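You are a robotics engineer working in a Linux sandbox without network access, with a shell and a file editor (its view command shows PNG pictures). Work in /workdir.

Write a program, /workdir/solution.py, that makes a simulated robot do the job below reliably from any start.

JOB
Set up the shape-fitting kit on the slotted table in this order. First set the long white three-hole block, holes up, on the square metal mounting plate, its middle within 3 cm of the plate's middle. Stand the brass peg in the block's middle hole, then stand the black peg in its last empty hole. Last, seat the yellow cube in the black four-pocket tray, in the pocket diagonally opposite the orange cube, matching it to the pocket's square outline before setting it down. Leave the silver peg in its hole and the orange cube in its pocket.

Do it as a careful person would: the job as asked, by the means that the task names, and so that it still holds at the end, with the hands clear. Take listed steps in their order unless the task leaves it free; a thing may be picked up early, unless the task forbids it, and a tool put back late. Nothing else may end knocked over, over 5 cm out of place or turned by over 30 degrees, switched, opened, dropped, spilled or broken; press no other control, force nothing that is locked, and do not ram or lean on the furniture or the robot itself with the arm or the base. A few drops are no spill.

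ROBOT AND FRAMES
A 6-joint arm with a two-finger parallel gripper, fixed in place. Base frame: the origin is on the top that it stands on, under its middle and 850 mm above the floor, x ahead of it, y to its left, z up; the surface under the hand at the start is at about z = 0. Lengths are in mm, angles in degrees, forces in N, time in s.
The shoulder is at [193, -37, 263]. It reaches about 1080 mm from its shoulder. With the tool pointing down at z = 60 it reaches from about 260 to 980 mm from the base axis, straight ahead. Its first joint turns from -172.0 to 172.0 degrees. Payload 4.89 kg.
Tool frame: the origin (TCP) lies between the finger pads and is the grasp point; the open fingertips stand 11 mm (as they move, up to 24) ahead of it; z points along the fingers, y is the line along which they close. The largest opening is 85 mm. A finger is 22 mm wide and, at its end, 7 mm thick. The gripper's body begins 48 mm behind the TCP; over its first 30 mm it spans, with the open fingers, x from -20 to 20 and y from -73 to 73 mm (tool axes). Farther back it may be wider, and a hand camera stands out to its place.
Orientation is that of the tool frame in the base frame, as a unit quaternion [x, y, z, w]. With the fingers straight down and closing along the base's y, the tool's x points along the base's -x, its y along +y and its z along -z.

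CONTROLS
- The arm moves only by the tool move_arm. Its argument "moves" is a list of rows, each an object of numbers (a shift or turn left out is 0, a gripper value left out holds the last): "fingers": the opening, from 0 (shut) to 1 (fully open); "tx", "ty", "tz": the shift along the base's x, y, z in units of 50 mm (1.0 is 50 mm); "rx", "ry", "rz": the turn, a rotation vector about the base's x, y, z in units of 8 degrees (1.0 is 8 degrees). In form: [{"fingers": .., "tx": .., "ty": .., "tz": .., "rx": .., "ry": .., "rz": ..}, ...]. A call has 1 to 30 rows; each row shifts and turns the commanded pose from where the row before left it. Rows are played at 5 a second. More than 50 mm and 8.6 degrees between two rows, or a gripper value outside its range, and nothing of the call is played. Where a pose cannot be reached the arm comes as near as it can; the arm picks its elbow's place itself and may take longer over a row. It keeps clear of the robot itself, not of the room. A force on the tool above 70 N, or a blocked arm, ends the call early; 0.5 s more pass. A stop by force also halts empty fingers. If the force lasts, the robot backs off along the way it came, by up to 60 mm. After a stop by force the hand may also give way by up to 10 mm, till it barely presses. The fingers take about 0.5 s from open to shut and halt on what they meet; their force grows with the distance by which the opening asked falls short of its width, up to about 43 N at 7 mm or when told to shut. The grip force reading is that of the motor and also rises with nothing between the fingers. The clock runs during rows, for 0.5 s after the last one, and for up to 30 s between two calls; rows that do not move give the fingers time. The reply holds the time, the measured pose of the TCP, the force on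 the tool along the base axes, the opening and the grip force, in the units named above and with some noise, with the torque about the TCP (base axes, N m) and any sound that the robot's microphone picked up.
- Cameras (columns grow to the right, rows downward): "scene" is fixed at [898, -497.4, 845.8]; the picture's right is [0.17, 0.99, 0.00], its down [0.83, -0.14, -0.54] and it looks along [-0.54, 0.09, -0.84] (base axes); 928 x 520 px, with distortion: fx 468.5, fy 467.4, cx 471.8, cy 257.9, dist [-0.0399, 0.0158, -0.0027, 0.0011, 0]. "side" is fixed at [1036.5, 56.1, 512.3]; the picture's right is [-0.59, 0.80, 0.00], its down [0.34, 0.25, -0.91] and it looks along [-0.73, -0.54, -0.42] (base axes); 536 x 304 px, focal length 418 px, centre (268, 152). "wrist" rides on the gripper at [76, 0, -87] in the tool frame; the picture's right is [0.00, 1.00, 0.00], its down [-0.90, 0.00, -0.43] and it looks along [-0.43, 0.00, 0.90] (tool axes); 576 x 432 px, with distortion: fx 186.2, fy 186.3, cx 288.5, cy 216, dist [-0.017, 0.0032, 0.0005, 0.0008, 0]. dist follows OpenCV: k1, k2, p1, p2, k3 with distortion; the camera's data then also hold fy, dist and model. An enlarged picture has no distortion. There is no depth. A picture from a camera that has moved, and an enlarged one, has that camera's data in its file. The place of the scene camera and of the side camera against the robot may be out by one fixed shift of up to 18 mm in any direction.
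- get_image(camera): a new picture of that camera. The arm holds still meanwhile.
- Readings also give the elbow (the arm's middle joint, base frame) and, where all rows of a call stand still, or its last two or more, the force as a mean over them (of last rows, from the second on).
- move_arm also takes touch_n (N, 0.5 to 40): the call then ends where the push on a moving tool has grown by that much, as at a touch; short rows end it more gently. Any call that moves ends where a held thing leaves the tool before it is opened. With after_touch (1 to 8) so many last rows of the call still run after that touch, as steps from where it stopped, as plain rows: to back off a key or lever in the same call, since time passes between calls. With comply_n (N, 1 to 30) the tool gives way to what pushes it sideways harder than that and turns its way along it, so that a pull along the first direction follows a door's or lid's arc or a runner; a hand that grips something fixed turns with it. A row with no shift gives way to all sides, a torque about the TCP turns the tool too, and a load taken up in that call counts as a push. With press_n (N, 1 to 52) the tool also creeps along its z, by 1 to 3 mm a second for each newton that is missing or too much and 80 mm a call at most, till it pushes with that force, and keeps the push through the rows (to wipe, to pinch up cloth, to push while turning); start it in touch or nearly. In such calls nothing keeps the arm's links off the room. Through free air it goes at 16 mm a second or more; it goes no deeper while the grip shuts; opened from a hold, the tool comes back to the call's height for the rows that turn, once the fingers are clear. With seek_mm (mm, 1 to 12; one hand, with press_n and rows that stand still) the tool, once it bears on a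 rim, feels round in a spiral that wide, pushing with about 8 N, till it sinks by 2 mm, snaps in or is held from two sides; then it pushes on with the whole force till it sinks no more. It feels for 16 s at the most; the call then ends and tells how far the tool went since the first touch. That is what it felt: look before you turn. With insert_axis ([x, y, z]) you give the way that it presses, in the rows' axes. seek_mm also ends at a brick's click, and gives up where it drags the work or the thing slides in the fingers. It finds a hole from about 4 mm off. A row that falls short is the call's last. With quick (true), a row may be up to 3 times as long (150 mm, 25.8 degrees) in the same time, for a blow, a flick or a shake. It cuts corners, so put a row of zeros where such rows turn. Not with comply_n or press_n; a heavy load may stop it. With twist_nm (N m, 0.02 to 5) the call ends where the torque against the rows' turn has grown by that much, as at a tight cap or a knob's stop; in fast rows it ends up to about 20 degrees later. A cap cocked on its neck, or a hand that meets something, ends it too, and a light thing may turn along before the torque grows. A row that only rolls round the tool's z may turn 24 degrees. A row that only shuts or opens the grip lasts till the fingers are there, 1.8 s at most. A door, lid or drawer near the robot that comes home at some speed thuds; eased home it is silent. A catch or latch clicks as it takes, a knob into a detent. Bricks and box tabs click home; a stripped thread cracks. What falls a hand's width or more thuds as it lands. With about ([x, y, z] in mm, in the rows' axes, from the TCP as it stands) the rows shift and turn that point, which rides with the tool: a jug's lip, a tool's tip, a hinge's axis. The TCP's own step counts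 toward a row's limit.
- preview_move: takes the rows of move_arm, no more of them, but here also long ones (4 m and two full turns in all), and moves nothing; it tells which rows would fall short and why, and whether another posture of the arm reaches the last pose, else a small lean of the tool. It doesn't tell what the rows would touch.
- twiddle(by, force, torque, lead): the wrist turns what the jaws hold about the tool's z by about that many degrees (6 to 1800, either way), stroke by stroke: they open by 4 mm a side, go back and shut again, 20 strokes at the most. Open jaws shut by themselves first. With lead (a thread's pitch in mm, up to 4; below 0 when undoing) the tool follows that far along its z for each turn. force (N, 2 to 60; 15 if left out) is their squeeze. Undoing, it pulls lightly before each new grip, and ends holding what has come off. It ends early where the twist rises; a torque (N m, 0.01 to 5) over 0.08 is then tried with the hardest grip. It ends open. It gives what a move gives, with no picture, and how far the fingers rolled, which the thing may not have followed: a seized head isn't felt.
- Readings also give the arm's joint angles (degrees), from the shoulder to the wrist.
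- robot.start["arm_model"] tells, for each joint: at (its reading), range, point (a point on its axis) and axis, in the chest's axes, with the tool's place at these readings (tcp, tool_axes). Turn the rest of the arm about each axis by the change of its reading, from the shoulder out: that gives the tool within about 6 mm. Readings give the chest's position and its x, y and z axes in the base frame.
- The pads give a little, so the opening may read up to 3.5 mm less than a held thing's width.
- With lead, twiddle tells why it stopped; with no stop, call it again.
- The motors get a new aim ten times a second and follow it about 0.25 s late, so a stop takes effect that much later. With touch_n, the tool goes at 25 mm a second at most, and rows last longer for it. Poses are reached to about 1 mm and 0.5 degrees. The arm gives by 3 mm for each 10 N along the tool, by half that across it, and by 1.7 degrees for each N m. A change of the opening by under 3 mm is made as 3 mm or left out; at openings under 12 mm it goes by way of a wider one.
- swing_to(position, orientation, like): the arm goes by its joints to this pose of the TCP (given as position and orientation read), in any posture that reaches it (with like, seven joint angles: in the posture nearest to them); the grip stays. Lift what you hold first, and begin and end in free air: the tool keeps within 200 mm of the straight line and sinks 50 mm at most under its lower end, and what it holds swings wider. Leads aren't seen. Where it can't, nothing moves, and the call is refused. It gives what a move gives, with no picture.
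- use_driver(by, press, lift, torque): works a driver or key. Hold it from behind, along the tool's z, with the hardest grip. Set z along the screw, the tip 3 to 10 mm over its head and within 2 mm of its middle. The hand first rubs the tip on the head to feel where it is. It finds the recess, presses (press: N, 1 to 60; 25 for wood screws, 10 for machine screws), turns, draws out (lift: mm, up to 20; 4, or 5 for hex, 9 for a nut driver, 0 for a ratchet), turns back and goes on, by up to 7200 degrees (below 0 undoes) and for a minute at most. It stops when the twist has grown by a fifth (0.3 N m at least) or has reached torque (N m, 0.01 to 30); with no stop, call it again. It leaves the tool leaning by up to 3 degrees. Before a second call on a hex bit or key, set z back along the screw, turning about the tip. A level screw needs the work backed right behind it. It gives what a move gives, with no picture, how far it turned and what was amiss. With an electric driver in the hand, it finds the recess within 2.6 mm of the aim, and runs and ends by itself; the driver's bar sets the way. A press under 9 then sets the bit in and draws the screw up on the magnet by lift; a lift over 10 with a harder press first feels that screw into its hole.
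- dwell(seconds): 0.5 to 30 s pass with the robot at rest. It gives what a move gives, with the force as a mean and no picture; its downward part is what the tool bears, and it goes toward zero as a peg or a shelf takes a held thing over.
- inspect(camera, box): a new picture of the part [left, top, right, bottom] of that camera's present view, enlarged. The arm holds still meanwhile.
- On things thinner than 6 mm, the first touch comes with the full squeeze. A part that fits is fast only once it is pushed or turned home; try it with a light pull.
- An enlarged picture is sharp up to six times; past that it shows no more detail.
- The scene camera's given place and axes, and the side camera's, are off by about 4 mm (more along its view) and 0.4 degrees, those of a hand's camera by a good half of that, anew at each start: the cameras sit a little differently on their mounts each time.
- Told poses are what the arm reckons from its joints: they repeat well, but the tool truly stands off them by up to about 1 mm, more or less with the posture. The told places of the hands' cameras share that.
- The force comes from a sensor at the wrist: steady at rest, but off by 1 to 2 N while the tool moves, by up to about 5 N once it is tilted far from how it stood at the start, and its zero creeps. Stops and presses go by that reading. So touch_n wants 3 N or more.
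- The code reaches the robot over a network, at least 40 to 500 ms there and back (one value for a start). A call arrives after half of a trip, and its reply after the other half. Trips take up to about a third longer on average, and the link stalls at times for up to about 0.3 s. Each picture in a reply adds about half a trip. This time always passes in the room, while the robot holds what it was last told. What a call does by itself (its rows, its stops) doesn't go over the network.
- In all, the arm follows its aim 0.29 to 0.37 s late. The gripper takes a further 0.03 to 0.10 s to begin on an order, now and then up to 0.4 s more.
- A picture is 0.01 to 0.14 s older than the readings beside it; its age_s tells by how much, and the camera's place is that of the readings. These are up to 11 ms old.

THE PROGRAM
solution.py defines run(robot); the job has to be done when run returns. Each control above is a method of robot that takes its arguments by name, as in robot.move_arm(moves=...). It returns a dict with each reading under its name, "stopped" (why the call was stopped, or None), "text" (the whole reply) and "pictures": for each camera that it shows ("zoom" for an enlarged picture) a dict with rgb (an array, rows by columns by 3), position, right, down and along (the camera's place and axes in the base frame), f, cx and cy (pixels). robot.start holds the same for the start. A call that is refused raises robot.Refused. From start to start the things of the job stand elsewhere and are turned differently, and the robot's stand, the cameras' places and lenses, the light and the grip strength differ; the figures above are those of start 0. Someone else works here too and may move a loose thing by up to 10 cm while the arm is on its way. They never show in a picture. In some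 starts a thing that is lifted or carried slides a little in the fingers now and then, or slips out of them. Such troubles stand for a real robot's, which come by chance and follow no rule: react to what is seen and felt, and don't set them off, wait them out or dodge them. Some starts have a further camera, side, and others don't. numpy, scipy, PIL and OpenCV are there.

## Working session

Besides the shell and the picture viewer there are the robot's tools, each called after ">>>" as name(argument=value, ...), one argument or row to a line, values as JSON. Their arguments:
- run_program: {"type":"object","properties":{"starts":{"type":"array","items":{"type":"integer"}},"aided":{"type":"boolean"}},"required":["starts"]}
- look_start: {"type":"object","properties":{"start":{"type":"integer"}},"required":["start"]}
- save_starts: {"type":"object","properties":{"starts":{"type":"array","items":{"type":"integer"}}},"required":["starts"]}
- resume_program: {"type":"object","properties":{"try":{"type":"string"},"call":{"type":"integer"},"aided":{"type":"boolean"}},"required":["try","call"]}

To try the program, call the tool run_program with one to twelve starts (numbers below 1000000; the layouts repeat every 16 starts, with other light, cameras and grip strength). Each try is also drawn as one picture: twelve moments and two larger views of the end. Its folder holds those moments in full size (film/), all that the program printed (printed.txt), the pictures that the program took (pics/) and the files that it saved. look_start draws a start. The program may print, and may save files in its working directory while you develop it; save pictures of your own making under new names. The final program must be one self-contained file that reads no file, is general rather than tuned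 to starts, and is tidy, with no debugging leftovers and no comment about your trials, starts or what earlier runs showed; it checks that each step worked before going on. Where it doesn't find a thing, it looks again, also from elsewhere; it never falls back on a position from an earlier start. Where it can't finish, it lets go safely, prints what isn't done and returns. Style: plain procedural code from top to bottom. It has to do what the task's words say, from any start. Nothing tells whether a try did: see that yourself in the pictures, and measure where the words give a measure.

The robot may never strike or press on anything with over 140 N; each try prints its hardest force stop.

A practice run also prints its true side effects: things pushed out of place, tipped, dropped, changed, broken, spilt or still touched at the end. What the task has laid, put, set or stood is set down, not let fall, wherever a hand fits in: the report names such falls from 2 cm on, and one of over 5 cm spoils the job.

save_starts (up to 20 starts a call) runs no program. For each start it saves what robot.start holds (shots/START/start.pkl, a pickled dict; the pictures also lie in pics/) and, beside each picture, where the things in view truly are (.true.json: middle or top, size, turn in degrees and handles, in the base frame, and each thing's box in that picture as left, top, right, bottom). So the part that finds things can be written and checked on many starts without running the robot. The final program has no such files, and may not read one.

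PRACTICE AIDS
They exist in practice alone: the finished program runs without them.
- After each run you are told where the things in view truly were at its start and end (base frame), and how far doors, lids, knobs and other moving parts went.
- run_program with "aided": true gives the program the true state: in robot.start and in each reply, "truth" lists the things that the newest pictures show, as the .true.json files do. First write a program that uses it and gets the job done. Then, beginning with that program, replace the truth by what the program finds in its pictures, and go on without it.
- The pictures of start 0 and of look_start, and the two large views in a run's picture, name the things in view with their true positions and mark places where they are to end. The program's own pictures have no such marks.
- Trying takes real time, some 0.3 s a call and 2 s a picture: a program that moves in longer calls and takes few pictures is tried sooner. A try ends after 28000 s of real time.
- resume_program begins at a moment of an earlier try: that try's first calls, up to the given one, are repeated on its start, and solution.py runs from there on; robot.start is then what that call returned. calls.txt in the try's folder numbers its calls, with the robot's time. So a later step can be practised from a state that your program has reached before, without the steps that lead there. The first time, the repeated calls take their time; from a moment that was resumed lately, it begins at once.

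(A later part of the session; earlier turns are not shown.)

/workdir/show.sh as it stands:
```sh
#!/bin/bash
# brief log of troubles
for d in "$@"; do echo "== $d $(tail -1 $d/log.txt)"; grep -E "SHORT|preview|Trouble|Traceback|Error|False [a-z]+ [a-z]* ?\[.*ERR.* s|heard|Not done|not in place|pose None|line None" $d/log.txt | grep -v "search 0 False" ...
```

```bash
cd /workdir && cat src/e_job.py devhook.py
```

```text
# ---------------------------------------------------------------- picking up

def grasp_pose(point, yaw, tilt, width):
    """The hand pose with the pads over the point and the fingers' lowest corner at its height."""
    sine, cosine = np.sin(np.radians(tilt)), np.cos(np.radians(tilt))
    return np.r_[point - 11 * sine * heading(yaw) + (finger_tip(width) * cosine + 11 * abs(sine)) * Z, yaw, tilt]


def grasps(thing):
    """Ways to take the part, each with its cost."""
    centre, axes, half = box_of(thing)
    shape, foot, yaw = PARTS[thing["name"]]["shape"], centre - half[2] * Z, angle_of(axes[:, 0])
    if shape == "block":
        ways = [(foot + along * axes[:, 0] + low * Z, yaw + flip, tilt, abs(along + 6) / 5 + low / 3)
                for along in range(-18, 54, 6) for low in (5, 11, 18) for flip in (0, 180) for tilt in (0, -15, 15)]
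    elif shape == "cube":
        ways = [(foot + 21 * Z, yaw + flip, tilt, 0) for flip in range(0, 360, 90) for tilt in range(-45, 46, 5)]
    elif abs(axes[2, 2]) > 0.95:
        ways = [(foot + 30 * Z, yaw, tilt, 0) for yaw in range(0, 360, 15) for tilt in (0, -10, 10, -20, 20, -35, 35)]
    else:
        # A lying peg is taken slantwise by one end, so that a turn of the hand stands it up.
        # Where there is no room for that, it is taken by its middle, to be laid down elsewhere.
        ways = []
        for end in (axes[:, 2], -axes[:, 2]):
            ways.append((centre + 12 * end - 7.5 * Z, angle_of(end), -np.degrees(np.arccos(end[2])) / 2, 0))
            ways += [(centre + along * end - 7.5 * Z, angle_of(end), tilt, 30 + abs(along) / 5)
                     for along in (0, -15, 15) for tilt in (0, -20, 20)]
    return [(grasp_pose(point, yaw, tilt, 2 * half[1]), cost + abs(tilt) / 5 + max(tilt, 0) / 10)
            for point, yaw, tilt, cost in ways]


def look_again(state, name):
    """Fit the part in one more picture, and give how far it is from where it was thought to be."""
    before = state["things"][name]
    thing = fit(before, [take_view(state, [before])], (5, 5, 0, 0, 0, 5), covers=obstacles(state, name))
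    if thing["score"] < 0.45:
        raise RuntimeError(f"the {name} is not where it was")
    remember(state, thing)
    return thing["centre"] - before["centre"], Rotation.from_matrix(thing["axes"] @ before["axes"].T).as_rotvec()[2]


def pick(state, name):
    width = PARTS[name]["size"][1]
    for opening in (min(width + 25, 76), width + 12):
        grasp = best_pose(state, grasps(state["things"][name]), (opening, width), name)
        if grasp is not None:
            break
    else:
        raise RuntimeError(f"there is no room to take hold of the {name}")
    travel(state, raised(grasp, HOVER))
    set_gap(state, opening)
    follow(state, [raised(grasp, HOVER)])
    shift, spin = look_again(state, name)
    grasp = grasp + np.r_[shift, np.degrees(spin), 0]
    follow(state, [raised(grasp, HOVER)])
    lower(state, pose_of(state)[2] - grasp[2], 5)
    if np.linalg.norm(pose_of(state)[:3] - grasp[:3]) > 4:
        raise RuntimeError(f"the hand did not get down to the {name}")
    if np.linalg.norm(look_again(state, name)[0]) > 4:
        raise RuntimeError(f"the {name} has moved")
    held = in_tool_frame(state, state["things"][name])
    set_gap(state, 0)
    if abs(state["reading"]["finger_gap"] - width) > 4.5:
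        set_gap(state, opening)
        raise RuntimeError(f"the fingers did not close on the {name}")
    state["held"] = squared(held)
    lift(state, 45)
    measure_grip(state, take_view(state, [held_thing(state)]))


def squared(held):
    """The part as the closed pads leave it: midway between them and flat on them, a peg's top toward the hand."""
    axes = held["axes"]
    up = unit(axes[:, 2] * (1, 0, 1)) * (1 if axes[0, 2] - axes[2, 2] > 0 else -1)
    across = Y * (-1 if axes[1, 1] < 0 else 1)
    return thing_at(held["name"], held["centre"] * (1, 0, 1), np.array([np.cross(across, up), across, up]).T)


# ---------------------------------------------------------------- setting down

def upright_tilt(held):
    """The hand's tilt at which the held part is upright."""
    return np.degrees(np.arctan2(-held["axes"][0, 2], -held["axes"][2, 2]))


def placing_pose(held, centre, yaw, tilt):
    return np.r_[centre - tool_axes([0, 0, 0, yaw, tilt]) @ held["centre"], yaw, tilt]


def seating_pose(state, held, yaw):
    """The hand pose near that yaw that has the held part in its seat; a cube is squared to its pocket."""
    seat, tilt = seated(held["name"], state["things"][SEATS[held["name"]][0]]), upright_tilt(held)
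    if PARTS[held["name"]]["shape"] == "cube":
        yaw += wrap(angle_of(seat["axes"][:, 0]) - angle_of(tool_axes([0, 0, 0, yaw, tilt]) @ held["axes"][:, 0]), 90)
    return placing_pose(held, seat["centre"], yaw, tilt)


def seatings(state):
    """Ways to set the held part in its seat: the block turned as it was, the others seen from the open side."""
    held = state["held"]
    holder = state["things"][SEATS[held["name"]][0]]
    if held["name"] == "block":
        wanted = angle_of(state["things"]["block"]["axes"][:, 1] * held["axes"][1, 1]) - 90
        return [(seating_pose(state, held, wanted + off), abs(off) / 5) for off in range(-180, 180, 12)]
    wanted = angle_of(holder["axes"][:, 0]) + 180
    costs = {off: abs(wrap(off, 180)) / 10 + abs(off) / 90 for off in range(-180, 180, 15)}
    if holder["name"] == "tray":
        costs = {0: 0, 90: 0, 180: 5, 270: 5}
    return [(seating_pose(state, held, wanted + off), cost) for off, cost in costs.items()]


def release(state):
    """Open the fingers a little, note where the part was left, and lift the hand off it."""
    thing = held_thing(state)
    state["held"] = None
    remember(state, thing)
    set_gap(state, 2 * box_of(thing)[2][1] + 14)
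    lift(state, HOVER)


def set_aside(state):
    """Put the held part on a free spot between the other things: upright if the hand can tilt so far."""
    held, here = state["held"], pose_of(state)[:3]
    half, tilt = box_of(held)[2], upright_tilt(held)
    height, tilt = (half[2], tilt) if abs(tilt) < 56 else (half[0], tilt - 90 * np.sign(tilt))
    marks = [here] + [thing["centre"] for thing in state["things"].values()]
    spots = np.array([(a + share * (b - a)) * (1, 1, 0) for a in marks for b in marks for share in (0.25, 0.5)])
    free = np.min([box_distance(spots, box) for box in obstacles(state) + state["doubtful"]], axis=0) - half[0]
    far = np.maximum(abs(np.hypot(*(spots - SHOULDER)[:, :2].T) - 600) - 150, 0)
    costs = np.maximum(110 - free, 0) / 5 + far / 10 + np.hypot(*(spots - here)[:, :2].T) / 40
    options = [(placing_pose(held, spots[k] + height * Z, yaw, tilt), costs[k] + abs(wrap(yaw - pose_of(state)[3])) / 90)
               for k in np.argsort(np.where(free > 20, costs, np.inf))[:8] for yaw in range(0, 360, 20)]
    goal = best_pose(state, options, (2 * half[1] + 14,))
    if goal is None:
        raise RuntimeError(f"there is no room to put the {held['name']} down")
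    travel(state, goal)
    measure_grip(state, take_view(state, [held_thing(state)]))
    if height == half[2]:
        goal = placing_pose(state["held"], goal[:3] + tool_axes(goal) @ held["centre"], goal[3], upright_tilt(state["held"]))
    follow(state, [np.r_[goal[:2], pose_of(state)[2], goal[3:]], raised(goal, 25)])
    if not lower(state, 40):
        raise RuntimeError(f"the {held['name']} did not meet the table")
    release(state)
    state["things"][held["name"]]["centre"][2] = height


def line_up(state, goal, least):
    """Fit the held part and its holder in one picture, and give the seating pose that they call for."""
    name = state["held"]["name"]
    holder = state["things"][SEATS[name][0]]
    view = take_view(state, [held_thing(state), seated(name, holder) if name == "block" else holder])
    held = measure_grip(state, view)
    if holder["name"] in FITTED:
        view["covers"][-1] = box_of(held_thing(state))
        holder = fit(holder, [view], (4, 4, 0, 0, 0, 3), covers=obstacles(state, holder["name"]), reach=4)
        if holder["score"] < least:
            return None
        remember(state, holder)
    return seating_pose(state, held, goal[3])


def come_over_seat(state):
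    """Carry the part to above its seat, finding the holder anew if it has moved; give the seating pose."""
    name = state["held"]["name"]
    width = PARTS[name]["size"][1]
    for least in (0.65, 0.4):
        goal = best_pose(state, seatings(state), (width, width + 14)) if abs(upright_tilt(state["held"])) < 28 else None
        if goal is None:
            return None
        travel(state, goal)
        goal = line_up(state, goal, least)
        if goal is not None:
            return goal
        locate(state, SEATS[name][0])
    raise RuntimeError(f"the {SEATS[name][0]} does not stay in place")


def insert(state, goal):
    """Line the part up just over its seat and lower it till it rests there; feel for the way in if it catches."""
    name = state["held"]["name"]
    depth = PARTS[SEATS[name][0]]["depth"]
    for attempt in range(3):
        follow(state, [np.r_[goal[:2], max(pose_of(state)[2], goal[2] + depth + 14), goal[3:]]])
        for gap in (14, 10, 7, 5):
            follow(state, [raised(goal, depth + gap)])
            goal = line_up(state, goal, 0.3)
            if goal is None:
                raise RuntimeError(f"the {SEATS[name][0]} is not where it was")
            off = goal - pose_of(state)
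            if not depth or (np.hypot(*off[:2]) < 0.55 and abs(off[3:]).max() < 0.9):
                break
        touched = lower(state, pose_of(state)[2] - goal[2] + 8)
        short = pose_of(state)[2] - goal[2]
        if touched and depth and short > 3 and (attempt or short < depth - 5):
            play(state, [STILL] * 5, press_n=8, seek_mm=4, insert_axis=[0, 0, -1])
            short = pose_of(state)[2] - goal[2]
        if touched and short < max(depth - 6, 10 * (not depth)):
            release(state)
            thing, seat = state["things"][name], seated(name, state["things"][SEATS[name][0]])
            remember(state, seat if depth else dict(seat, axes=turn(angle_of(thing["axes"][:, 0]))))
            return
        lift(state, max(depth + 14 - short, 5))
    raise RuntimeError(f"the {name} did not go into its seat")


# ---------------------------------------------------------------- the job

def undone(state):
    return [name for name in STEPS if not in_seat(state, name)]


def carry_out(state, name):
    """One go at a step: find the part and its holder, take the part, seat it, and look at the result."""
    holder = SEATS[name][0]
    if not state["held"]:
        if holder in FITTED and state["last seen"] != holder:
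            locate(state, holder)
        locate(state, name)
        if undone(state)[:1] != [name]:
            return
        pick(state, name)
    goal = come_over_seat(state)
    if goal is None:
        set_aside(state)
        return
    insert(state, goal)
    locate(state, holder if holder in FITTED else name)
    print(f"The {name} is {'in place' if in_seat(state, name) else 'not in place yet'}.")


def clear_away(state):
    """Put down whatever is still held, and take the hand up and away from the things."""
    try:
        if state["held"]:
            set_aside(state)
    except (RuntimeError, state["robot"].Refused):
        if state["held"] and lower(state, pose_of(state)[2]):
            release(state)
    follow(state, [within_reach(np.r_[pose_of(state)[:2], 300, pose_of(state)[3:]])])


def run(robot):
    state = dict(robot=robot, reading=robot.start, correction=np.zeros(6), things={}, clutter=[SLAB], doubtful=[],
                 tallest=150.0, held=None, surveys=0)
    state["last seen"] = None
    position, axes = hand_of(state)
    lens = make_view(robot.start["pictures"]["wrist"], np.zeros(6), [])
    state["lens"] = dict(lens, eye=(lens["eye"] - position) @ axes, axes=lens["axes"] @ axes)
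    searches_left, checked = 3, False
    for _ in range(30):
        try:
            if not state["things"]:
                take_stock(state)
            if undone(state):
                carry_out(state, state["held"]["name"] if state["held"] else undone(state)[0])
            if not undone(state):
                locate(state, "block")
                checked = not undone(state)
        except (RuntimeError, LookupError, robot.Refused) as trouble:
            print(f"Trouble: {trouble}.")
            searches_left -= isinstance(trouble, LookupError)
        if checked or not searches_left:
            break
    try:
        clear_away(state)
    except (RuntimeError, robot.Refused) as trouble:
        print(f"Trouble: {trouble}.")
    print("The kit is set up." if checked else f"Not done: {', '.join(undone(state)) or 'the last check'}.")


# ======== dev hook (not part of the final program)
import pickle as _pk, time as _tm, traceback as _tb, builtins as _bi
_TN={'plate':'mounting plate','block':'peg block','tray':'cube pallet','black peg':'plastic peg','silver peg':'aluminium peg','feeder':'screw feeder'}
_T={}; _log=open('log.txt','w'); _S={}; _shots=[]
def _l(*a): _bi.print('%5.0f'%_S.get('clock',0),*a,file=_log,flush=True)
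def print(*a): _bi.print(*a); _l('##',*a)
np.set_printoptions(precision=1,suppress=True,linewidth=200)
class _Rob:
    def __init__(s,r): s.r=r; s.start=r.start; s.Refused=r.Refused; s.upd(r.start)
    def upd(s,x):
        _S['clock']=x.get('clock',_S.get('clock',0))
        for t in x.get('truth',[]):
            if 'centre' in t or 'top' in t: _T[t['name']]=dict(t,c=np.array(t.get('centre',t.get('top')),float))
    def __getattr__(s,n):
        def f(**k):
            x=getattr(s.r,n)(**k); s.upd(x)
            if n=='preview_move' and 'fall short' in x['text']: _l('   preview',x['text'][:200].replace('\n',' '))
            if n=='move_arm':
                if x['stopped']: _l('   stop',x['position'],x['ft_force'],x['stopped'][:70])
                elif 'seek_mm' not in k:
                    want=np.array(_S.get('pos',s.start['position']))+50*np.array([[r.get(q,0) for q in('tx','ty','tz')] for r in k['moves']]).sum(0)
                    if np.linalg.norm(want-x['position'])>3: _l('   SHORT',want,x['position'])
                if x.get('heard'): _l('   heard',x['heard'])
            if 'position' in x: _S['pos']=x['position']
            if n in('inspect','get_image'): _S['n']=_S.get('n',0)+1
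            return x
        return f
def _err(t):
    g=_T.get(_TN.get(t['name'],t['name']))
    return '%s %s y%.0f up%.2f s%.2f'%(t['name'],t['centre'],angle_of(t['axes'][:,0]),t['axes'][2,2],t['score'])+(' ERR %s tilt%s'%(t['centre']-g['c'],g.get('tilt')) if g else '')
def _wrap(name,after):
    f=globals()[name]
    def g(*a,**k):
        r=f(*a,**k)
        try: after(r,*a,**k)
        except Exception: _l(_tb.format_exc())
        return r
    globals()[name]=g
_wrap('calibrate',lambda r,*a:_l('calib',_err(r),r['correction'][:3],np.degrees(r['correction'][3:])*10))
_wrap('search',lambda r,n,v,m,sp,floor=0,lying=False,*a,**k:r and _l('  search',floor,lying,_err(r[0]),['%.2f'%t['merit'] for t in r[:6 if 'spare' in n else 3]]))
_wrap('settle',lambda r,*a:_S.setdefault('settle',[]).append(r))
def _conf(r,s,g):
    L=_S.pop('settle'); _l('confirm #%d'%_S['n'],r,_err(L[-1]),' '.join('%s%.2f'%(t['name'][:2],t['score']) for t in L[:-1]))
_wrap('confirm',_conf)
_wrap('best_pose',lambda r,s,o,*a:_l(' pose',r,None if r is None else room(r,hand_points(*a[0]),obstacles(s,*a[1:]))[:-1].min().round(1)))
_wrap('look_again',lambda r,s,n:_l(' again #%d'%_S['n'],_err(s['things'][n])))
_wrap('route',lambda r,s,g:s['held'] and _l(' route z%.0f'%min(p[2] for p in r)))
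_wrap('fit',lambda r,*a,**k:_S.setdefault('fits',[]).append(r))
def _grip(r,s,v):
    p,a=hand_of(s); t=thing_at(r['name'],p+a@r['centre'],a@r['axes']); t['score']=match_score(t,[dict(v,covers=v['covers'][:-1])])
    _l(' grip #%d'%_S['n'],r['centre'],'tilt %.1f'%upright_tilt(r),_err(t),'F',s['reading']['grip_force'])
_wrap('measure_grip',_grip)
_wrap('line_up',lambda r,s,*a:_l(' line',None if r is None else r-pose_of(s),_err(_S['fits'][-1])))
_wrap('lower',lambda r,s,*a:_l(' lower',r,pose_of(s),s['reading']['ft_force']))
_wrap('take_view',lambda r,s,*a,**k:_shots.append(dict(n=_S['n'],truth=dict(_T),things=dict(s['things']),held=s['held'],reading={q:s['reading'][q] for q in('position','orientation','finger_gap')},view=dict({q:r[q] for q in r if q not in('image','colours')}))))
_run=run
def run(robot):
    t=_tm.time(); c=_tm.process_time()
    try: _run(_Rob(robot))
    except BaseException: _l(_tb.format_exc()); raise
    finally: _l('real %.0f cpu %.0f'%(_tm.time()-t,_tm.process_time()-c)); _pk.dump(_shots,open('shots.pkl','wb'))
```

```bash
cd /workdir && ./show.sh runs/009*
```

```text
== runs/009_start11   390 real 994 cpu 91
== runs/009_start17   829 real 1687 cpu 149
  171 ## Trouble: the block slipped out of the fingers.
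  179 confirm #32 False block [ 459.2 -347.7   15. ] y-91 up1.00 s0.13 ERR [ 11.2 -40.7   0. ] tilt0 bl0.11 si0.15 si0.41
  222 ## Trouble: the block slipped out of the fingers.
  353 ## Trouble: the black peg slipped out of the fingers.
  460    heard thud
  462 ## Trouble: the black peg slipped out of the fingers.
  526    heard thud, thud
  528 ## Trouble: the black peg slipped out of the fingers.
  642 ## Trouble: the black peg slipped out of the fingers.
== runs/009_start20   368 real 993 cpu 98
== runs/009_start22   353 real 913 cpu 90
== runs/009_start24   399 real 1033 cpu 102
  196 ## Trouble: the brass peg slipped out of the fingers.
  246 ## Trouble: the brass peg slipped out of the fingers.
== runs/009_start25   388 real 1005 cpu 94
== runs/009_start26   396 real 996 cpu 92
== runs/009_start27   380 real 979 cpu 89
== runs/009_start28   434 real 1046 cpu 90
== runs/009_start30   359 real 956 cpu 92
== runs/009_start31   339 real 893 cpu 88
== runs/009_start9   424 real 1063 cpu 103
  168    SHORT [ 243.1 -214.1   31. ] [243.4, -214.2, 45.6]
  271 ## Trouble: the black peg slipped out of the fingers.
```

```bash
cd /workdir && cat runs/009_start17/log.txt | cut -c1-190
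```

```text
   71   search 0 False plate [ 215.8 -553.1    7.5] y0 up1.00 s0.46 ERR [ 0.8 -1.1 -7.5] tiltNone ['0.71', '0.45', '0.39']
  110 calib plate [ 214.9 -551.5    7.5] y90 up1.00 s0.85 ERR [-0.1  0.5 -7.5] tiltNone [-0.7 -1.9  1.7] [ 0.  -0.1 -1.2]
  110   search 0 False feeder [ 650.5 -166.    74.5] y0 up1.00 s0.62 ERR [-19.5   6.   -0.5] tilt0 ['0.95', '0.69', '0.57']
  110   search 0 False tray [ 545.3 -550.5    9. ] y0 up1.00 s0.66 ERR [ 0.3 -0.5  0. ] tilt0 ['1.12', '0.73', '0.71']
  110   search 0 False block [ 437.3 -161.8   15. ] y90 up1.00 s0.80 ERR [ 0.3 -0.8  0. ] tilt0 ['1.31', '0.50', '0.44']
  110   search 0 False yellow cube [ 651.3 -635.5   25. ] y-2 up1.00 s0.74 ERR [ 0.3 -0.5  0. ] tilt0 ['1.34', '0.38', '0.37']
  110   search 0 False brass peg [ 325.  -199.6   30. ] y0 up1.00 s0.62 ERR [-0.   0.4  0. ] tilt0 ['1.08', '0.31', '0.21']
  110   search 0 False black peg [ 558.5 -309.9   30. ] y-0 up1.00 s0.72 ERR [0.5 0.1 0. ] tilt0 ['1.18', '0.46', '0.39']
  110   search 0 False spare cube [ 201.8 -824.3   25. ] y68 up1.00 s0.83 ['1.21', '1.19', '1.15', '1.00', '0.46', '0.41']
  146 confirm #27 True block [ 437.1 -161.5   15. ] y90 up1.00 s0.96 ERR [ 0.1 -0.5 -0. ] tilt0 bl0.88 si0.81 si0.51
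  146  pose [ 437.1 -167.5   23.7  -89.9    0. ] 11.0
  155  again #28 block [ 437.5 -160.9   15. ] y90 up1.00 s0.99 ERR [ 0.5  0.1 -0. ] tilt0
  161  lower False [ 437.7 -166.9   23.1  -89.8   -0.2] [0.3, -0.6, -0.4]
  161  again #29 block [ 437.6 -160.9   15. ] y90 up1.00 s0.98 ERR [0.6 0.1 0. ] tilt0
  165  grip #30 [6.3 0.9 7.9] tilt -0.1 block [ 437.9 -160.5   60.5] y90 up1.00 s0.93 ERR [-0.1  0.5  0.5] tilt0 F 43.6
  165  pose [ 215.  -557.5   38.1  -89.9   -0.2] 4.4
  165  route z98
  169    stop [458.6, -357.2, 98.1] [0.4, -1.6, -1.2] stopped in row 13: the held thing left the tool; the commanded pose is
  171 ## Trouble: the block slipped out of the fingers.
  179 confirm #32 False block [ 459.2 -347.7   15. ] y-91 up1.00 s0.13 ERR [ 11.2 -40.7   0. ] tilt0 bl0.11 si0.15 si0.41
  190   search 0.0 False block [ 448.1 -307.4   15. ] y90 up1.00 s0.89 ERR [ 0.1 -0.4 -0. ] tilt0 ['1.42', '0.42', '0.42']
  190   search 15.000000000003185 False block [ 242.4 -573.    30. ] y116 up1.00 s0.11 ERR [-205.6 -266.    15. ] tilt0 ['0.26', '0.19', '0.19']
  190   search 18.000000000000217 False block [ 524.5 -626.2   33. ] y168 up1.00 s0.09 ERR [  76.5 -319.2   18. ] tilt0 ['0.21', '0.18', '0.06']
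  190   search 4.000000000000217 False block [ 489.4 -627.3   19. ] y-179 up1.00 s0.12 ERR [  41.4 -320.3    4. ] tilt0 ['0.23', '0.17', '0.16']
  202 confirm #38 True block [ 448.2 -307.    15. ] y90 up1.00 s0.97 ERR [ 0.2  0.  -0. ] tilt0 bl0.90 si0.75 si0.44
  202  pose [ 448.2 -307.    23.7  -90.4    0. ] 16.2
  211  again #39 block [ 448.4 -306.8   15. ] y90 up1.00 s0.98 ERR [ 0.4  0.2 -0. ] tilt0
  216  lower False [ 448.7 -306.9   23.   -90.3    0.1] [-0.2, -0.8, 0.0]
  216  again #40 block [ 448.3 -306.8   15. ] y90 up1.00 s0.97 ERR [ 0.3  0.2 -0. ] tilt0
  220    stop [448.9, -306.9, 68.1] [0.0, -0.5, -1.3] stopped in row 5: the held thing left the tool; the commanded pose is 
  222 ## Trouble: the block slipped out of the fingers.
  230 confirm #42 True block [ 449.5 -306.7   15. ] y90 up1.00 s0.97 ERR [-0.5 -0.7  0. ] tilt0 bl0.90 si0.78 si0.41
  230  pose [ 449.5 -312.7   23.7  -90.3    0. ] 11.1
  239  again #43 block [ 449.6 -306.2   15. ] y90 up1.00 s0.98 ERR [-0.4 -0.2  0. ] tilt0
  244  lower False [ 449.5 -312.6   23.1  -90.2   -0.2] [0.4, -0.9, 0.0]
  244  again #44 block [ 449.8 -306.4   15. ] y90 up1.00 s0.98 ERR [-0.2 -0.4  0. ] tilt0
  248  grip #45 [6.  0.5 8.2] tilt -0.1 block [ 449.4 -305.2   59.3] y90 up1.00 s0.94 ERR [0.4 0.8 0.3] tilt0 F 42.8
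  248  pose [ 214.9 -557.7   38.1  -90.3   -0.2] 4.4
  248  route z98
  255  grip #46 [ 6.6  0.7 19.4] tilt 0.0 block [ 215.8 -551.7   78.9] y89 up1.00 s0.88 ERR [ 0.8  0.3 -0.1] tilt0 F 43.1
  255  line [ -0.7   0.2 -48.9   0.3  -0.1] block [ 214.8 -552.2   78.3] y89 up0.90 s0.18 ERR [-0.2 -0.2 -0.7] tilt0
  259  grip #47 [ 6.4  0.8 19.3] tilt -0.0 block [ 214.4 -551.6   44.3] y89 up1.00 s0.88 ERR [0.4 0.4 0.3] tilt0 F 43.9
  259  line [  0.6   0.  -14.3   0.3  -0.2] block [ 214.4 -551.6   44.3] y89 up1.00 s0.88 ERR [0.4 0.4 0.3] tilt0
  262    stop [213.7, -557.8, 49.7] [0.0, -1.0, -3.8] stopped in row 8: the force on the tool changed by as much as was aske
  262  lower True [ 213.7 -557.8   49.7  -90.5    0.2] [0.0, -1.0, -3.8]
  272 confirm #49 True block [ 214.4 -551.8   30. ] y90 up1.00 s0.98 ERR [0.4 0.2 0. ] tilt0 bl0.91 si0.77 si0.41
  272 ## The block is in place.
  278 confirm #51 True brass peg [ 324.7 -200.    30. ] y0 up1.00 s0.88 ERR [-0.3  0.   0. ] tilt0 
  278  pose [ 324.7 -200.    53.9  -60.     0. ] 99.0
  286  again #52 brass peg [ 325.3 -199.9   30. ] y0 up1.00 s0.97 ERR [0.3 0.1 0. ] tilt0
  291  lower False [ 325.1 -199.9   53.   -59.9   -0.4] [0.8, -0.9, 0.1]
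  291  again #53 brass peg [ 325.3 -199.9   30. ] y0 up1.00 s0.97 ERR [ 0.3  0.1 -0. ] tilt0
  295  grip #54 [-0.2  0.2 24. ] tilt 0.2 brass peg [ 325.4 -199.8   74.8] y-60 up1.00 s1.00 ERR [ 0.4  0.2 -0.2] tilt0 F 43.4
  295  pose [ 214.4 -551.7   73.   -90.5   -0.4] 4.1
  295  route z128
  302  grip #55 [-0.3  0.3 24. ] tilt 0.3 brass peg [ 215.3 -551.7  103.6] y-90 up1.00 s0.89 ERR [ 0.3 -0.7 -1.4] tilt0 F 43.7
  302  line [ -1.1   0.3 -53.6   0.    0.6] block [ 214.3 -551.7   30. ] y90 up1.00 s0.96 ERR [0.3 0.3 0. ] tilt0
  305  grip #56 [-0.2  0.4 23.1] tilt 0.8 brass peg [ 214.4 -551.4   89.6] y-90 up1.00 s0.88 ERR [ 0.4 -0.4 -0.4] tilt1 F 43.2
  305  line [ -0.1  -0.1 -39.6   0.    0.3] block [ 214.3 -551.6   30. ] y90 up1.00 s1.00 ERR [0.3 0.4 0. ] tilt0
  310    stop [214.1, -551.7, 73.2] [0.2, -0.6, 0.4] stopped in row 19: the force on the tool changed by as much as was ask
  310  lower True [ 214.1 -551.7   73.2  -90.5    0.5] [0.2, -0.6, 0.4]
  320 confirm #58 True block [ 214.5 -551.8   30. ] y90 up1.00 s0.98 ERR [0.5 0.2 0. ] tilt0 bl0.82 br0.73 si0.73 br0.73 si0.13
  320 ## The brass peg is in place.
  327 confirm #60 True black peg [ 558.1 -310.2   30. ] y-0 up1.00 s0.91 ERR [ 0.1 -0.2  0. ] tilt0 
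  327  pose [ 558.1 -310.2   53.9   60.     0. ] 24.5
  336  again #61 black peg [ 558.  -310.2   30. ] y-0 up1.00 s0.96 ERR [-0.  -0.2  0. ] tilt0
  342  lower False [ 558.4 -310.    53.4   59.9   -0.2] [0.6, -0.8, 0.7]
  342  again #62 black peg [ 558.3 -309.9   30. ] y0 up1.00 s0.99 ERR [0.3 0.1 0. ] tilt0
  346  grip #63 [-0.  -0.5 24.4] tilt 0.1 black peg [ 558.8 -310.3   73.8] y60 up1.00 s0.97 ERR [-0.2 -0.3 -0.2] tilt0 F 43.9
  346  pose [ 214.8 -506.8   73.4  -90.5   -0.2] 4.5
  346  route z128
  351    stop [404.2, -440.9, 128.0] [-0.4, -0.4, -0.6] stopped in row 17: the held thing left the tool; the commanded pose is
  353 ## Trouble: the black peg slipped out of the fingers.
  361 confirm #65 True block [ 214.4 -551.8   30. ] y90 up1.00 s0.99 ERR [0.4 0.2 0. ] tilt0 bl0.84 br0.77 si0.74 br0.77 si0.43
  367 confirm #67 False black peg [ 401.4 -440.    31.6] y-13 up0.99 s0.29 ERR [-18.6  -4.   21.6] tilt90 
  377   search 0.0 False black peg [ 416.8 -428.7   30. ] y0 up1.00 s0.16 ERR [-3.2  7.3 20. ] tilt90 ['0.28', '0.28', '0.22']
  377   search 0.0 True black peg [ 420.6 -436.6   10. ] y-159 up-0.00 s0.81 ERR [ 0.6 -0.6  0. ] tilt90 ['1.31', '0.57', '0.53']
  377   search 15.000000000003185 False black peg [ 153.6 -451.9   45. ] y-0 up1.00 s0.06 ERR [-266.4  -15.9   35. ] tilt90 ['0.24', '0.23', '0.14']
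  377   search 15.000000000003185 True black peg [ 231.9 -428.8   25. ] y-87 up-0.00 s0.14 ERR [-188.1    7.2   15. ] tilt90 ['0.38', '0.36', '0.33']
  377   search 18.000000000000217 False black peg [ 498.5 -505.2   48. ] y-0 up1.00 s0.22 ERR [ 78.5 -69.2  38. ] tilt90 ['0.43', '0.39', '0.31']
  377   search 18.000000000000217 True black peg [ 587.2 -518.4   28. ] y-90 up-0.00 s0.42 ERR [167.2 -82.4  18. ] tilt90 ['0.78', '0.72', '0.48']
  377   search 4.000000000000217 False black peg [ 493.5 -485.3   34. ] y0 up1.00 s0.19 ERR [ 73.5 -49.3  24. ] tilt90 ['0.31', '0.29', '0.24']
  377   search 4.000000000000217 True black peg [ 612.1 -525.4   14. ] y28 up0.00 s0.25 ERR [192.1 -89.4   4. ] tilt90 ['0.57', '0.54', '0.48']
  377   search 20.00000000000906 False black peg [ 204.6 -631.9   50. ] y-0 up1.00 s0.00 ERR [-215.4 -195.9   40. ] tilt90 ['0.16', '0.14', '0.12']
  377   search 20.00000000000906 True black peg [ 214.6 -469.1   30. ] y177 up-0.00 s0.10 ERR [-205.4  -33.1   20. ] tilt90 ['0.34', '0.19', '0.19']
  377   search 45.00000000000906 False black peg [ 220.5 -483.7   75. ] y-0 up1.00 s0.01 ERR [-199.5  -47.7   65. ] tilt90 ['0.32', '0.28', '0.16']
  377   search 45.00000000000906 True black peg [ 216.4 -512.    55. ] y106 up0.00 s0.16 ERR [-203.6  -76.    45. ] tilt90 ['0.47', '0.28', '0.25']
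  389 confirm #73 True black peg [ 420.5 -436.2   10. ] y-159 up-0.00 s0.94 ERR [ 0.5 -0.2  0. ] tilt90 
  389  pose [ 439.  -429.3   27.1   20.4  -45. ] 16.0
  399  again #74 black peg [ 421.2 -436.    10. ] y-160 up-0.00 s0.84 ERR [ 1.2 -0.   0. ] tilt90
  404  lower False [ 439.5 -429.8   27.2   20.1  -44.9] [0.3, -1.4, -0.5]
  404  again #75 black peg [ 420.8 -436.2   10. ] y-160 up-0.00 s0.83 ERR [ 0.8 -0.2  0. ] tilt90
  408  grip #76 [ 2.7 -0.1 25.6] tilt -134.9 black peg [ 420.8 -436.4   55.3] y-67 up0.00 s0.85 ERR [0.8 0.6 0.3] tilt90 F 43.6
  408  pose [ 439.4 -429.5   27.2   20.   -45. ] 18.7
  408  route z102
  411  grip #77 [ 2.4 -0.4 25.8] tilt -135.0 black peg [ 421.5 -436.6   86.2] y85 up0.00 s0.93 ERR [0.5 0.4 0.2] tilt90 F 43.7
  416    stop [439.3, -430.3, 28.3] [-0.2, -1.5, -0.3] stopped in row 12: the force on the tool changed by as much as was ask
  416  lower True [ 439.3 -430.3   28.3   20.   -45. ] [-0.2, -1.5, -0.3]
  432 confirm #79 True block [ 214.4 -552.    30. ] y90 up1.00 s0.98 ERR [ 0.4 -0.   0. ] tilt0 bl0.83 br0.77 si0.76 br0.77 si0.43
  438 confirm #81 True black peg [ 421.2 -437.3   10. ] y84 up0.00 s0.94 ERR [ 0.2 -0.3  0. ] tilt90 
  438  pose [ 439.9 -430.6   27.1   19.8  -45. ] 14.8
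  447  again #82 black peg [ 421.6 -437.2   10. ] y84 up0.00 s0.83 ERR [ 0.6 -0.2  0. ] tilt90
  453  lower False [ 440.5 -430.7   26.1   19.8  -45.1] [0.0, -0.9, 0.1]
  453  again #83 black peg [ 421.4 -437.4   10. ] y83 up0.00 s0.83 ERR [ 0.4 -0.4  0. ] tilt90
  457  grip #84 [ 3.1 -0.8 25.7] tilt 45.0 black peg [ 421.6 -438.    55.3] y-162 up-0.00 s1.00 ERR [ 0.6 -0.   0.3] tilt90 F 43.7
  457  pose [ 409.1 -427.    50.2  -40.    45. ] 14.6
  457  route z131
  460    stop [437.5, -429.8, 130.7] [-0.1, -2.0, -0.6] stopped in row 7: the held thing left the tool; the commanded pose is 
  460    heard thud
  462 ## Trouble: the black peg slipped out of the fingers.
  474 confirm #86 True block [ 214.4 -551.8   30. ] y90 up1.00 s0.99 ERR [0.4 0.2 0. ] tilt0 bl0.85 br0.76 si0.76 br0.76 si0.14
  480 confirm #88 False black peg [ 420.6 -438.8   30. ] y13 up1.00 s0.04 ERR [-49.4 -16.8  20. ] tilt90 
  490   search 0.0 False black peg [ 579.5 -478.7   30. ] y-0 up1.00 s0.17 ERR [109.5 -56.7  20. ] tilt90 ['0.31', '0.28', '0.27']
  490   search 0.0 True black peg [ 470.1 -422.6   10. ] y-164 up-0.00 s0.86 ERR [ 0.1 -0.6  0. ] tilt90 ['1.36', '0.59', '0.58']
  490   search 15.000000000003185 False black peg [ 205.9 -452.    45. ] y-0 up1.00 s0.21 ERR [-264.1  -30.    35. ] tilt90 ['0.37', '0.30', '0.25']
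  490   search 15.000000000003185 True black peg [ 214.9 -470.4   25. ] y177 up-0.00 s0.11 ERR [-255.1  -48.4   15. ] tilt90 ['0.39', '0.37', '0.33']
  490   search 18.000000000000217 False black peg [ 500.1 -579.2   48. ] y0 up1.00 s0.16 ERR [  30.1 -157.2   38. ] tilt90 ['0.39', '0.38', '0.37']
  490   search 18.000000000000217 True black peg [ 512.7 -587.6   28. ] y0 up0.00 s0.37 ERR [  42.7 -165.6   18. ] tilt90 ['0.73', '0.71', '0.48']
  490   search 4.000000000000217 False black peg [ 582.8 -477.9   34. ] y0 up1.00 s0.19 ERR [112.8 -55.9  24. ] tilt90 ['0.34', '0.27', '0.23']
  490   search 4.000000000000217 True black peg [ 609.3 -525.1   14. ] y-92 up-0.00 s0.26 ERR [ 139.3 -103.1    4. ] tilt90 ['0.56', '0.53', '0.52']
  490   search 20.00000000001421 False black peg [ 201.1 -482.7   50. ] y-0 up1.00 s0.00 ERR [-268.9  -60.7   40. ] tilt90 ['0.12', '0.11', '0.11']
  490   search 20.00000000001421 True black peg [ 216.1 -468.8   30. ] y178 up-0.00 s0.13 ERR [-253.9  -46.8   20. ] tilt90 ['0.38', '0.20', '0.20']
  490   search 45.00000000001421 False black peg [ 224.5 -487.    75. ] y0 up1.00 s0.03 ERR [-245.5  -65.    65. ] tilt90 ['0.46', '0.26', '0.24']
  490   search 45.00000000001421 True black peg [ 217.  -513.7   55. ] y93 up0.00 s0.18 ERR [-253.   -91.7   45. ] tilt90 ['0.50', '0.29', '0.28']
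  503 confirm #94 True black peg [ 469.7 -422.2   10. ] y-164 up-0.00 s0.89 ERR [-0.3 -0.2  0. ] tilt90 
  503  pose [ 488.8 -416.9   27.1   15.7  -45. ] 22.6
  513  again #95 black peg [ 470.3 -422.3   10. ] y-164 up-0.00 s0.83 ERR [ 0.3 -0.3  0. ] tilt90
  519  lower False [ 489.2 -416.9   27.2   15.3  -45.2] [0.3, -1.8, -0.5]
  519  again #96 black peg [ 470.4 -422.3   10. ] y-164 up-0.00 s0.86 ERR [ 0.4 -0.3  0. ] tilt90
  522  grip #97 [ 1.8 -0.3 26.1] tilt 44.8 black peg [ 470.1 -422.1   54.7] y122 up-0.00 s0.98 ERR [ 0.1 -0.1  0.7] tilt90 F 43.7
  522  pose [ 475.9 -405.5   49.6  -40.    44.8] 26.3
  522  route z131
  526    stop [485.5, -413.7, 131.4] [0.7, -2.0, -0.4] stopped in row 11: the held thing left the tool; the commanded pose is
  526    heard thud, thud
  528 ## Trouble: the black peg slipped out of the fingers.
  537 confirm #99 True block [ 214.3 -551.9   30. ] y90 up1.00 s0.98 ERR [0.3 0.1 0. ] tilt0 bl0.83 br0.78 si0.75 br0.78 si0.43
  543 confirm #101 False black peg [ 472.  -419.5   30. ] y-2 up1.00 s0.04 ERR [-56.   -2.5  20. ] tilt90 
  553   search 0.0 False black peg [ 299.9 -434.5   30. ] y0 up1.00 s0.13 ERR [-228.1  -17.5   20. ] tilt90 ['0.31', '0.29', '0.27']
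  553   search 0.0 True black peg [ 528.6 -416.9   10. ] y15 up0.00 s0.82 ERR [0.6 0.1 0. ] tilt90 ['1.27', '0.48', '0.46']
  553   search 15.000000000003185 False black peg [ 248.5 -450.9   45. ] y-0 up1.00 s0.08 ERR [-279.5  -33.9   35. ] tilt90 ['0.28', '0.26', '0.25']
  553   search 15.000000000003185 True black peg [ 217.9 -470.2   25. ] y179 up-0.00 s0.15 ERR [-310.1  -53.2   15. ] tilt90 ['0.44', '0.38', '0.33']
  553   search 18.000000000000217 False black peg [ 516.1 -574.7   48. ] y-0 up1.00 s0.09 ERR [ -11.9 -157.7   38. ] tilt90 ['0.34', '0.33', '0.29']
  553   search 18.000000000000217 True black peg [ 507.6 -587.1   28. ] y180 up-0.00 s0.33 ERR [ -20.4 -170.1   18. ] tilt90 ['0.72', '0.70', '0.70']
  553   search 4.000000000000217 False black peg [ 481.6 -584.6   34. ] y0 up1.00 s0.13 ERR [ -46.4 -167.6   24. ] tilt90 ['0.28', '0.23', '0.17']
  553   search 4.000000000000217 True black peg [ 479.8 -517.4   14. ] y-90 up-0.00 s0.38 ERR [ -48.2 -100.4    4. ] tilt90 ['0.65', '0.49', '0.49']
  553   search 20.000000000013365 False black peg [ 241.4 -480.7   50. ] y0 up1.00 s0.00 ERR [-286.6  -63.7   40. ] tilt90 ['0.18', '0.12', '0.12']
  553   search 20.000000000013365 True black peg [ 220.1 -468.7   30. ] y179 up-0.00 s0.18 ERR [-307.9  -51.7   20. ] tilt90 ['0.46', '0.23', '0.21']
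  553   search 45.000000000013365 False black peg [ 237.4 -484.6   75. ] y-0 up1.00 s0.05 ERR [-290.6  -67.6   65. ] tilt90 ['0.52', '0.25', '0.12']
  553   search 45.000000000013365 True black peg [ 216.4 -511.7   55. ] y101 up0.00 s0.16 ERR [-311.6  -94.7   45. ] tilt90 ['0.47', '0.28', '0.25']
  566 confirm #107 True black peg [ 528.5 -417.1   10. ] y10 up0.00 s0.86 ERR [ 0.5 -0.1  0. ] tilt90 
  566  pose [ 548.2 -415.1   27.1    5.6  -45. ] 18.1
  574  again #108 black peg [ 529.  -416.8   10. ] y69 up0.00 s0.75 ERR [1.  0.2 0. ] tilt90
  580  lower False [ 549.2 -414.9   27.4    4.8  -44.8] [0.5, -2.5, -0.2]
  580  again #109 black peg [ 528.9 -417.1   10. ] y-178 up-0.00 s1.00 ERR [ 0.9 -0.1  0. ] tilt90
  584  grip #110 [ 2.2 -0.3 26.6] tilt -134.7 black peg [ 528.8 -416.8   54.8] y-33 up0.00 s0.96 ERR [0.8 0.2 0.8] tilt90 F 43.8
  584  pose [ 569.4 -414.8   27.4    0.   -44.8] 19.9
  584  route z102
  587  grip #111 [ 2.3 -0.1 26.8] tilt -134.8 black peg [ 548.3 -415.    84.8] y-42 up0.00 s0.93 ERR [ 0.3 -0.  -0.2] tilt90 F 44.0
  592    stop [569.7, -415.1, 27.5] [0.7, -2.6, 0.1] stopped in row 13: the force on the tool changed by as much as was ask
  592  lower True [ 569.7 -415.1   27.5   -0.2  -44.7] [0.7, -2.6, 0.1]
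  610 confirm #113 True block [ 214.4 -551.7   30. ] y90 up1.00 s0.98 ERR [0.4 0.3 0. ] tilt0 bl0.84 br0.72 si0.77 br0.72 si0.15
  616 confirm #115 True black peg [ 548.7 -415.2   10. ] y113 up-0.00 s0.80 ERR [-0.3 -0.2 -0. ] tilt90 
  616  pose [ 568.5 -415.2   27.2   -0.1  -44.9] 15.7
  625  again #116 black peg [ 549.4 -415.1   10. ] y113 up-0.00 s0.81 ERR [ 0.4 -0.1 -0. ] tilt90
  631  lower False [ 569.3 -414.8   26.7   -0.   -45.1] [1.3, -2.6, -0.4]
  631  again #117 black peg [ 549.5 -415.4   10. ] y113 up-0.00 s0.84 ERR [ 0.5 -0.4 -0. ] tilt90
  634  grip #118 [ 2.8 -0.1 25.4] tilt 44.7 black peg [ 549.3 -415.    55.5] y12 up0.01 s0.96 ERR [ 1.3 -0.   0.5] tilt90 F 40.3
  634  pose [ 556.3 -404.3   49.8  -40.    44.7] 55.5
  634  route z131
  640    stop [560.7, -407.9, 132.1] [0.5, 0.9, -0.3] stopped in row 18: the held thing left the tool; the commanded pose is
  642 ## Trouble: the black peg slipped out of the fingers.
  651 confirm #120 True block [ 214.5 -551.9   30. ] y90 up1.00 s0.98 ERR [0.5 0.1 0. ] tilt0 bl0.83 br0.78 si0.76 br0.78 si0.41
  657 confirm #122 False black peg [ 569.5 -415.1   30. ] y-28 up1.00 s0.09 ERR [-16.5  47.9  11. ] tilt70 
  667   search 0.0 False black peg [ 787.3 -466.8   30. ] y-0 up1.00 s0.06 ERR [201.3  -3.8  11. ] tilt70 ['0.30', '0.30', '0.28']
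  667   search 0.0 True black peg [ 590.8 -461.2   10. ] y-89 up-0.00 s0.41 ERR [ 4.8  1.8 -9. ] tilt70 ['0.82', '0.62', '0.49']
  667   search 18.000000000000217 False black peg [ 499.9 -579.6   48. ] y0 up1.00 s0.11 ERR [ -86.1 -116.6   29. ] tilt70 ['0.33', '0.33', '0.33']
  667   search 18.000000000000217 True black peg [ 521.  -592.3   28. ] y177 up-0.00 s0.33 ERR [ -65.  -129.3    9. ] tilt70 ['0.72', '0.68', '0.58']
  667   search 4.000000000000217 False black peg [ 578.9 -483.7   34. ] y0 up1.00 s0.19 ERR [ -7.1 -20.7  15. ] tilt70 ['0.32', '0.29', '0.21']
  667   search 4.000000000000217 True black peg [ 592.2 -475.7   14. ] y103 up0.00 s0.26 ERR [  6.2 -12.7  -5. ] tilt70 ['0.54', '0.46', '0.43']
  677 confirm #128 True black peg [ 586.1 -462.8   19.4] y-78 up-0.32 s0.94 ERR [0.1 0.2 0.4] tilt70 
  677  pose [ 584.4 -480.5   41.6  -95.5  -35.6] 7.4
  685  again #129 black peg [ 586.5 -463.1   19.4] y-78 up-0.32 s0.94 ERR [ 0.5 -0.1  0.4] tilt70
  691  lower False [ 584.9 -481.    41.6  -95.6  -35.8] [1.0, -1.3, -0.6]
  691  again #130 black peg [ 586.4 -462.8   19.4] y-78 up-0.32 s0.95 ERR [0.4 0.2 0.4] tilt70
  694  grip #131 [ 1.7  0.8 28.7] tilt 35.5 black peg [ 587.  -462.6   64.8] y84 up0.32 s0.99 ERR [-0.  -0.6 -0.2] tilt70 F 43.9
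  694  pose [ 396.9 -501.4   54.5  -80.    35.3] 52.6
  694  route z135
  703  grip #132 [ 1.9  0.7 29. ] tilt 35.3 black peg [ 401.  -516.1  109.6] y100 up1.00 s0.99 ERR [-0.   0.9  0.6] tilt1 F 44.5
  708    stop [396.5, -502.0, 55.7] [0.8, 1.3, 0.9] stopped in row 13: the force on the tool changed by as much as was ask
  708  lower True [ 396.5 -502.    55.7  -79.9   35.4] [0.8, 1.3, 0.9]
  720 confirm #134 True block [ 214.3 -551.8   30. ] y90 up1.00 s0.99 ERR [0.3 0.2 0. ] tilt0 bl0.83 br0.71 si0.81 br0.71 si0.21
  725 confirm #136 True black peg [ 399.9 -518.2   30. ] y100 up1.00 s0.94 ERR [-0.1 -0.2 -0. ] tilt0 
  725  pose [ 399.9 -518.2   53.9  -75.     0. ] 50.4
  732  again #137 black peg [ 400.1 -518.    30. ] y100 up1.00 s0.94 ERR [ 0.1  0.  -0. ] tilt0
  737  lower False [ 400.9 -517.6   53.5  -75.     0. ] [0.5, -0.3, -0.1]
  737  again #138 black peg [ 400.2 -518.1   30. ] y100 up1.00 s0.96 ERR [ 0.2 -0.1 -0. ] tilt0
  741  grip #139 [-0.3  0.9 24. ] tilt 0.6 black peg [ 401.4 -517.8   74.7] y105 up1.00 s0.96 ERR [ 0.4  0.2 -0.3] tilt1 F 43.9
  741  pose [ 214.6 -506.6   73.5  -90.5   -0. ] 4.6
  741  route z128
  746  grip #140 [-0.3  1.2 24.2] tilt 0.7 black peg [ 215.7 -506.5  103.6] y90 up1.00 s0.89 ERR [ 0.7 -0.5 -0.4] tilt0 F 43.8
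  746  line [ -0.8  -0.1 -53.6  -0.3   0.8] block [ 214.7 -551.9   30. ] y90 up1.00 s0.90 ERR [0.7 0.1 0. ] tilt0
  749  grip #141 [-0.4  0.7 24.1] tilt 0.9 black peg [ 214.5 -506.5   89.4] y89 up1.00 s0.93 ERR [ 0.5 -0.5 -0.6] tilt1 F 43.6
  749  line [  0.3  -0.3 -39.4   0.2   0.4] block [ 214.6 -552.    30. ] y90 up1.00 s0.81 ERR [0.6 0.  0. ] tilt0
  754    stop [213.9, -505.6, 73.8] [-0.1, 0.1, 0.4] stopped in row 18: the force on the tool changed by as much as was ask
  754  lower True [ 213.9 -505.6   73.8  -90.6    0.5] [-0.1, 0.1, 0.4]
  764 confirm #143 True block [ 214.3 -551.7   30. ] y90 up1.00 s0.99 ERR [0.3 0.3 0. ] tilt0 bl0.76 bl0.89 br0.78 si0.75 bl0.00 br0.78 si0.89
  764 ## The black peg is in place.
  771 confirm #145 True tray [ 545.  -550.4    9. ] y90 up1.00 s0.81 ERR [ 0.  -0.4  0. ] tilt0 tr0.72 or0.00 or0.99 or0.01 or0.00
  777 confirm #147 True yellow cube [ 651.  -635.3   25. ] y-2 up1.00 s0.98 ERR [ 0.  -0.3 -0. ] tilt0 
  777  pose [ 651.  -635.3   41.7   -2.2    0. ] 33.8
  784  again #148 yellow cube [ 651.2 -635.1   25. ] y-2 up1.00 s0.99 ERR [ 0.2 -0.1 -0. ] tilt0
  790  lower False [ 651.6 -634.5   41.2   -1.7   -0. ] [0.5, -0.8, 0.5]
  790  again #149 yellow cube [ 651.3 -635.1   25. ] y-1 up1.00 s0.99 ERR [ 0.3 -0.1 -0. ] tilt0
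  794  grip #150 [-0.1 -0.6 17. ] tilt -0.6 yellow cube [ 651.8 -635.2   69.1] y-2 up1.00 s1.00 ERR [ 0.8 -0.2  0.1] tilt0 F 43.8
  794  pose [ 515.4 -521.2   45.2  -89.9   -0. ] 6.5
  794  route z116
  799  grip #151 [ 0.3  0.7 26.8] tilt -0.3 yellow cube [ 516.2 -521.1   89.7] y-90 up1.00 s0.95 ERR [ 0.2 -0.1 -0.3] tilt1 F 43.6
  799  line [ -0.7   0.3 -60.7  -0.2  -0.5] tray [ 545.1 -550.     9. ] y90 up1.00 s0.95 ERR [ 0.1 -0.  -0. ] tilt0
  803  grip #152 [ 0.3  0.7 26.5] tilt -0.3 yellow cube [ 515.3 -520.4   56.9] y-90 up1.00 s0.96 ERR [ 0.3 -0.4 -0.1] tilt1 F 43.5
  803  line [  0.3  -0.2 -27.9  -0.2   0. ] tray [ 545.3 -550.1    9. ] y90 up1.00 s0.96 ERR [ 0.3 -0.1 -0. ] tilt0
  807    stop [514.6, -520.8, 55.5] [0.5, -0.8, 0.1] stopped in row 14: the force on the tool changed by as much as was ask
  807  lower True [ 514.6 -520.8   55.5  -89.7   -0.3] [0.5, -0.8, 0.1]
  818 confirm #154 True tray [ 545.  -550.3    9. ] y90 up1.00 s0.75 ERR [ 0.  -0.3 -0. ] tilt0 tr0.31 or0.89 ye0.85 or0.07 ye0.02 or0.00 ye0.00 or0.01 ye0.01
  818 ## The yellow cube is in place.
  826 confirm #156 True block [ 214.5 -551.8   30. ] y90 up1.00 s0.98 ERR [0.5 0.2 0. ] tilt0 bl0.76 bl0.86 br0.77 si0.79 bl0.00 br0.77 si0.86
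  829 ## The kit is set up.
  829 real 1687 cpu 149
```

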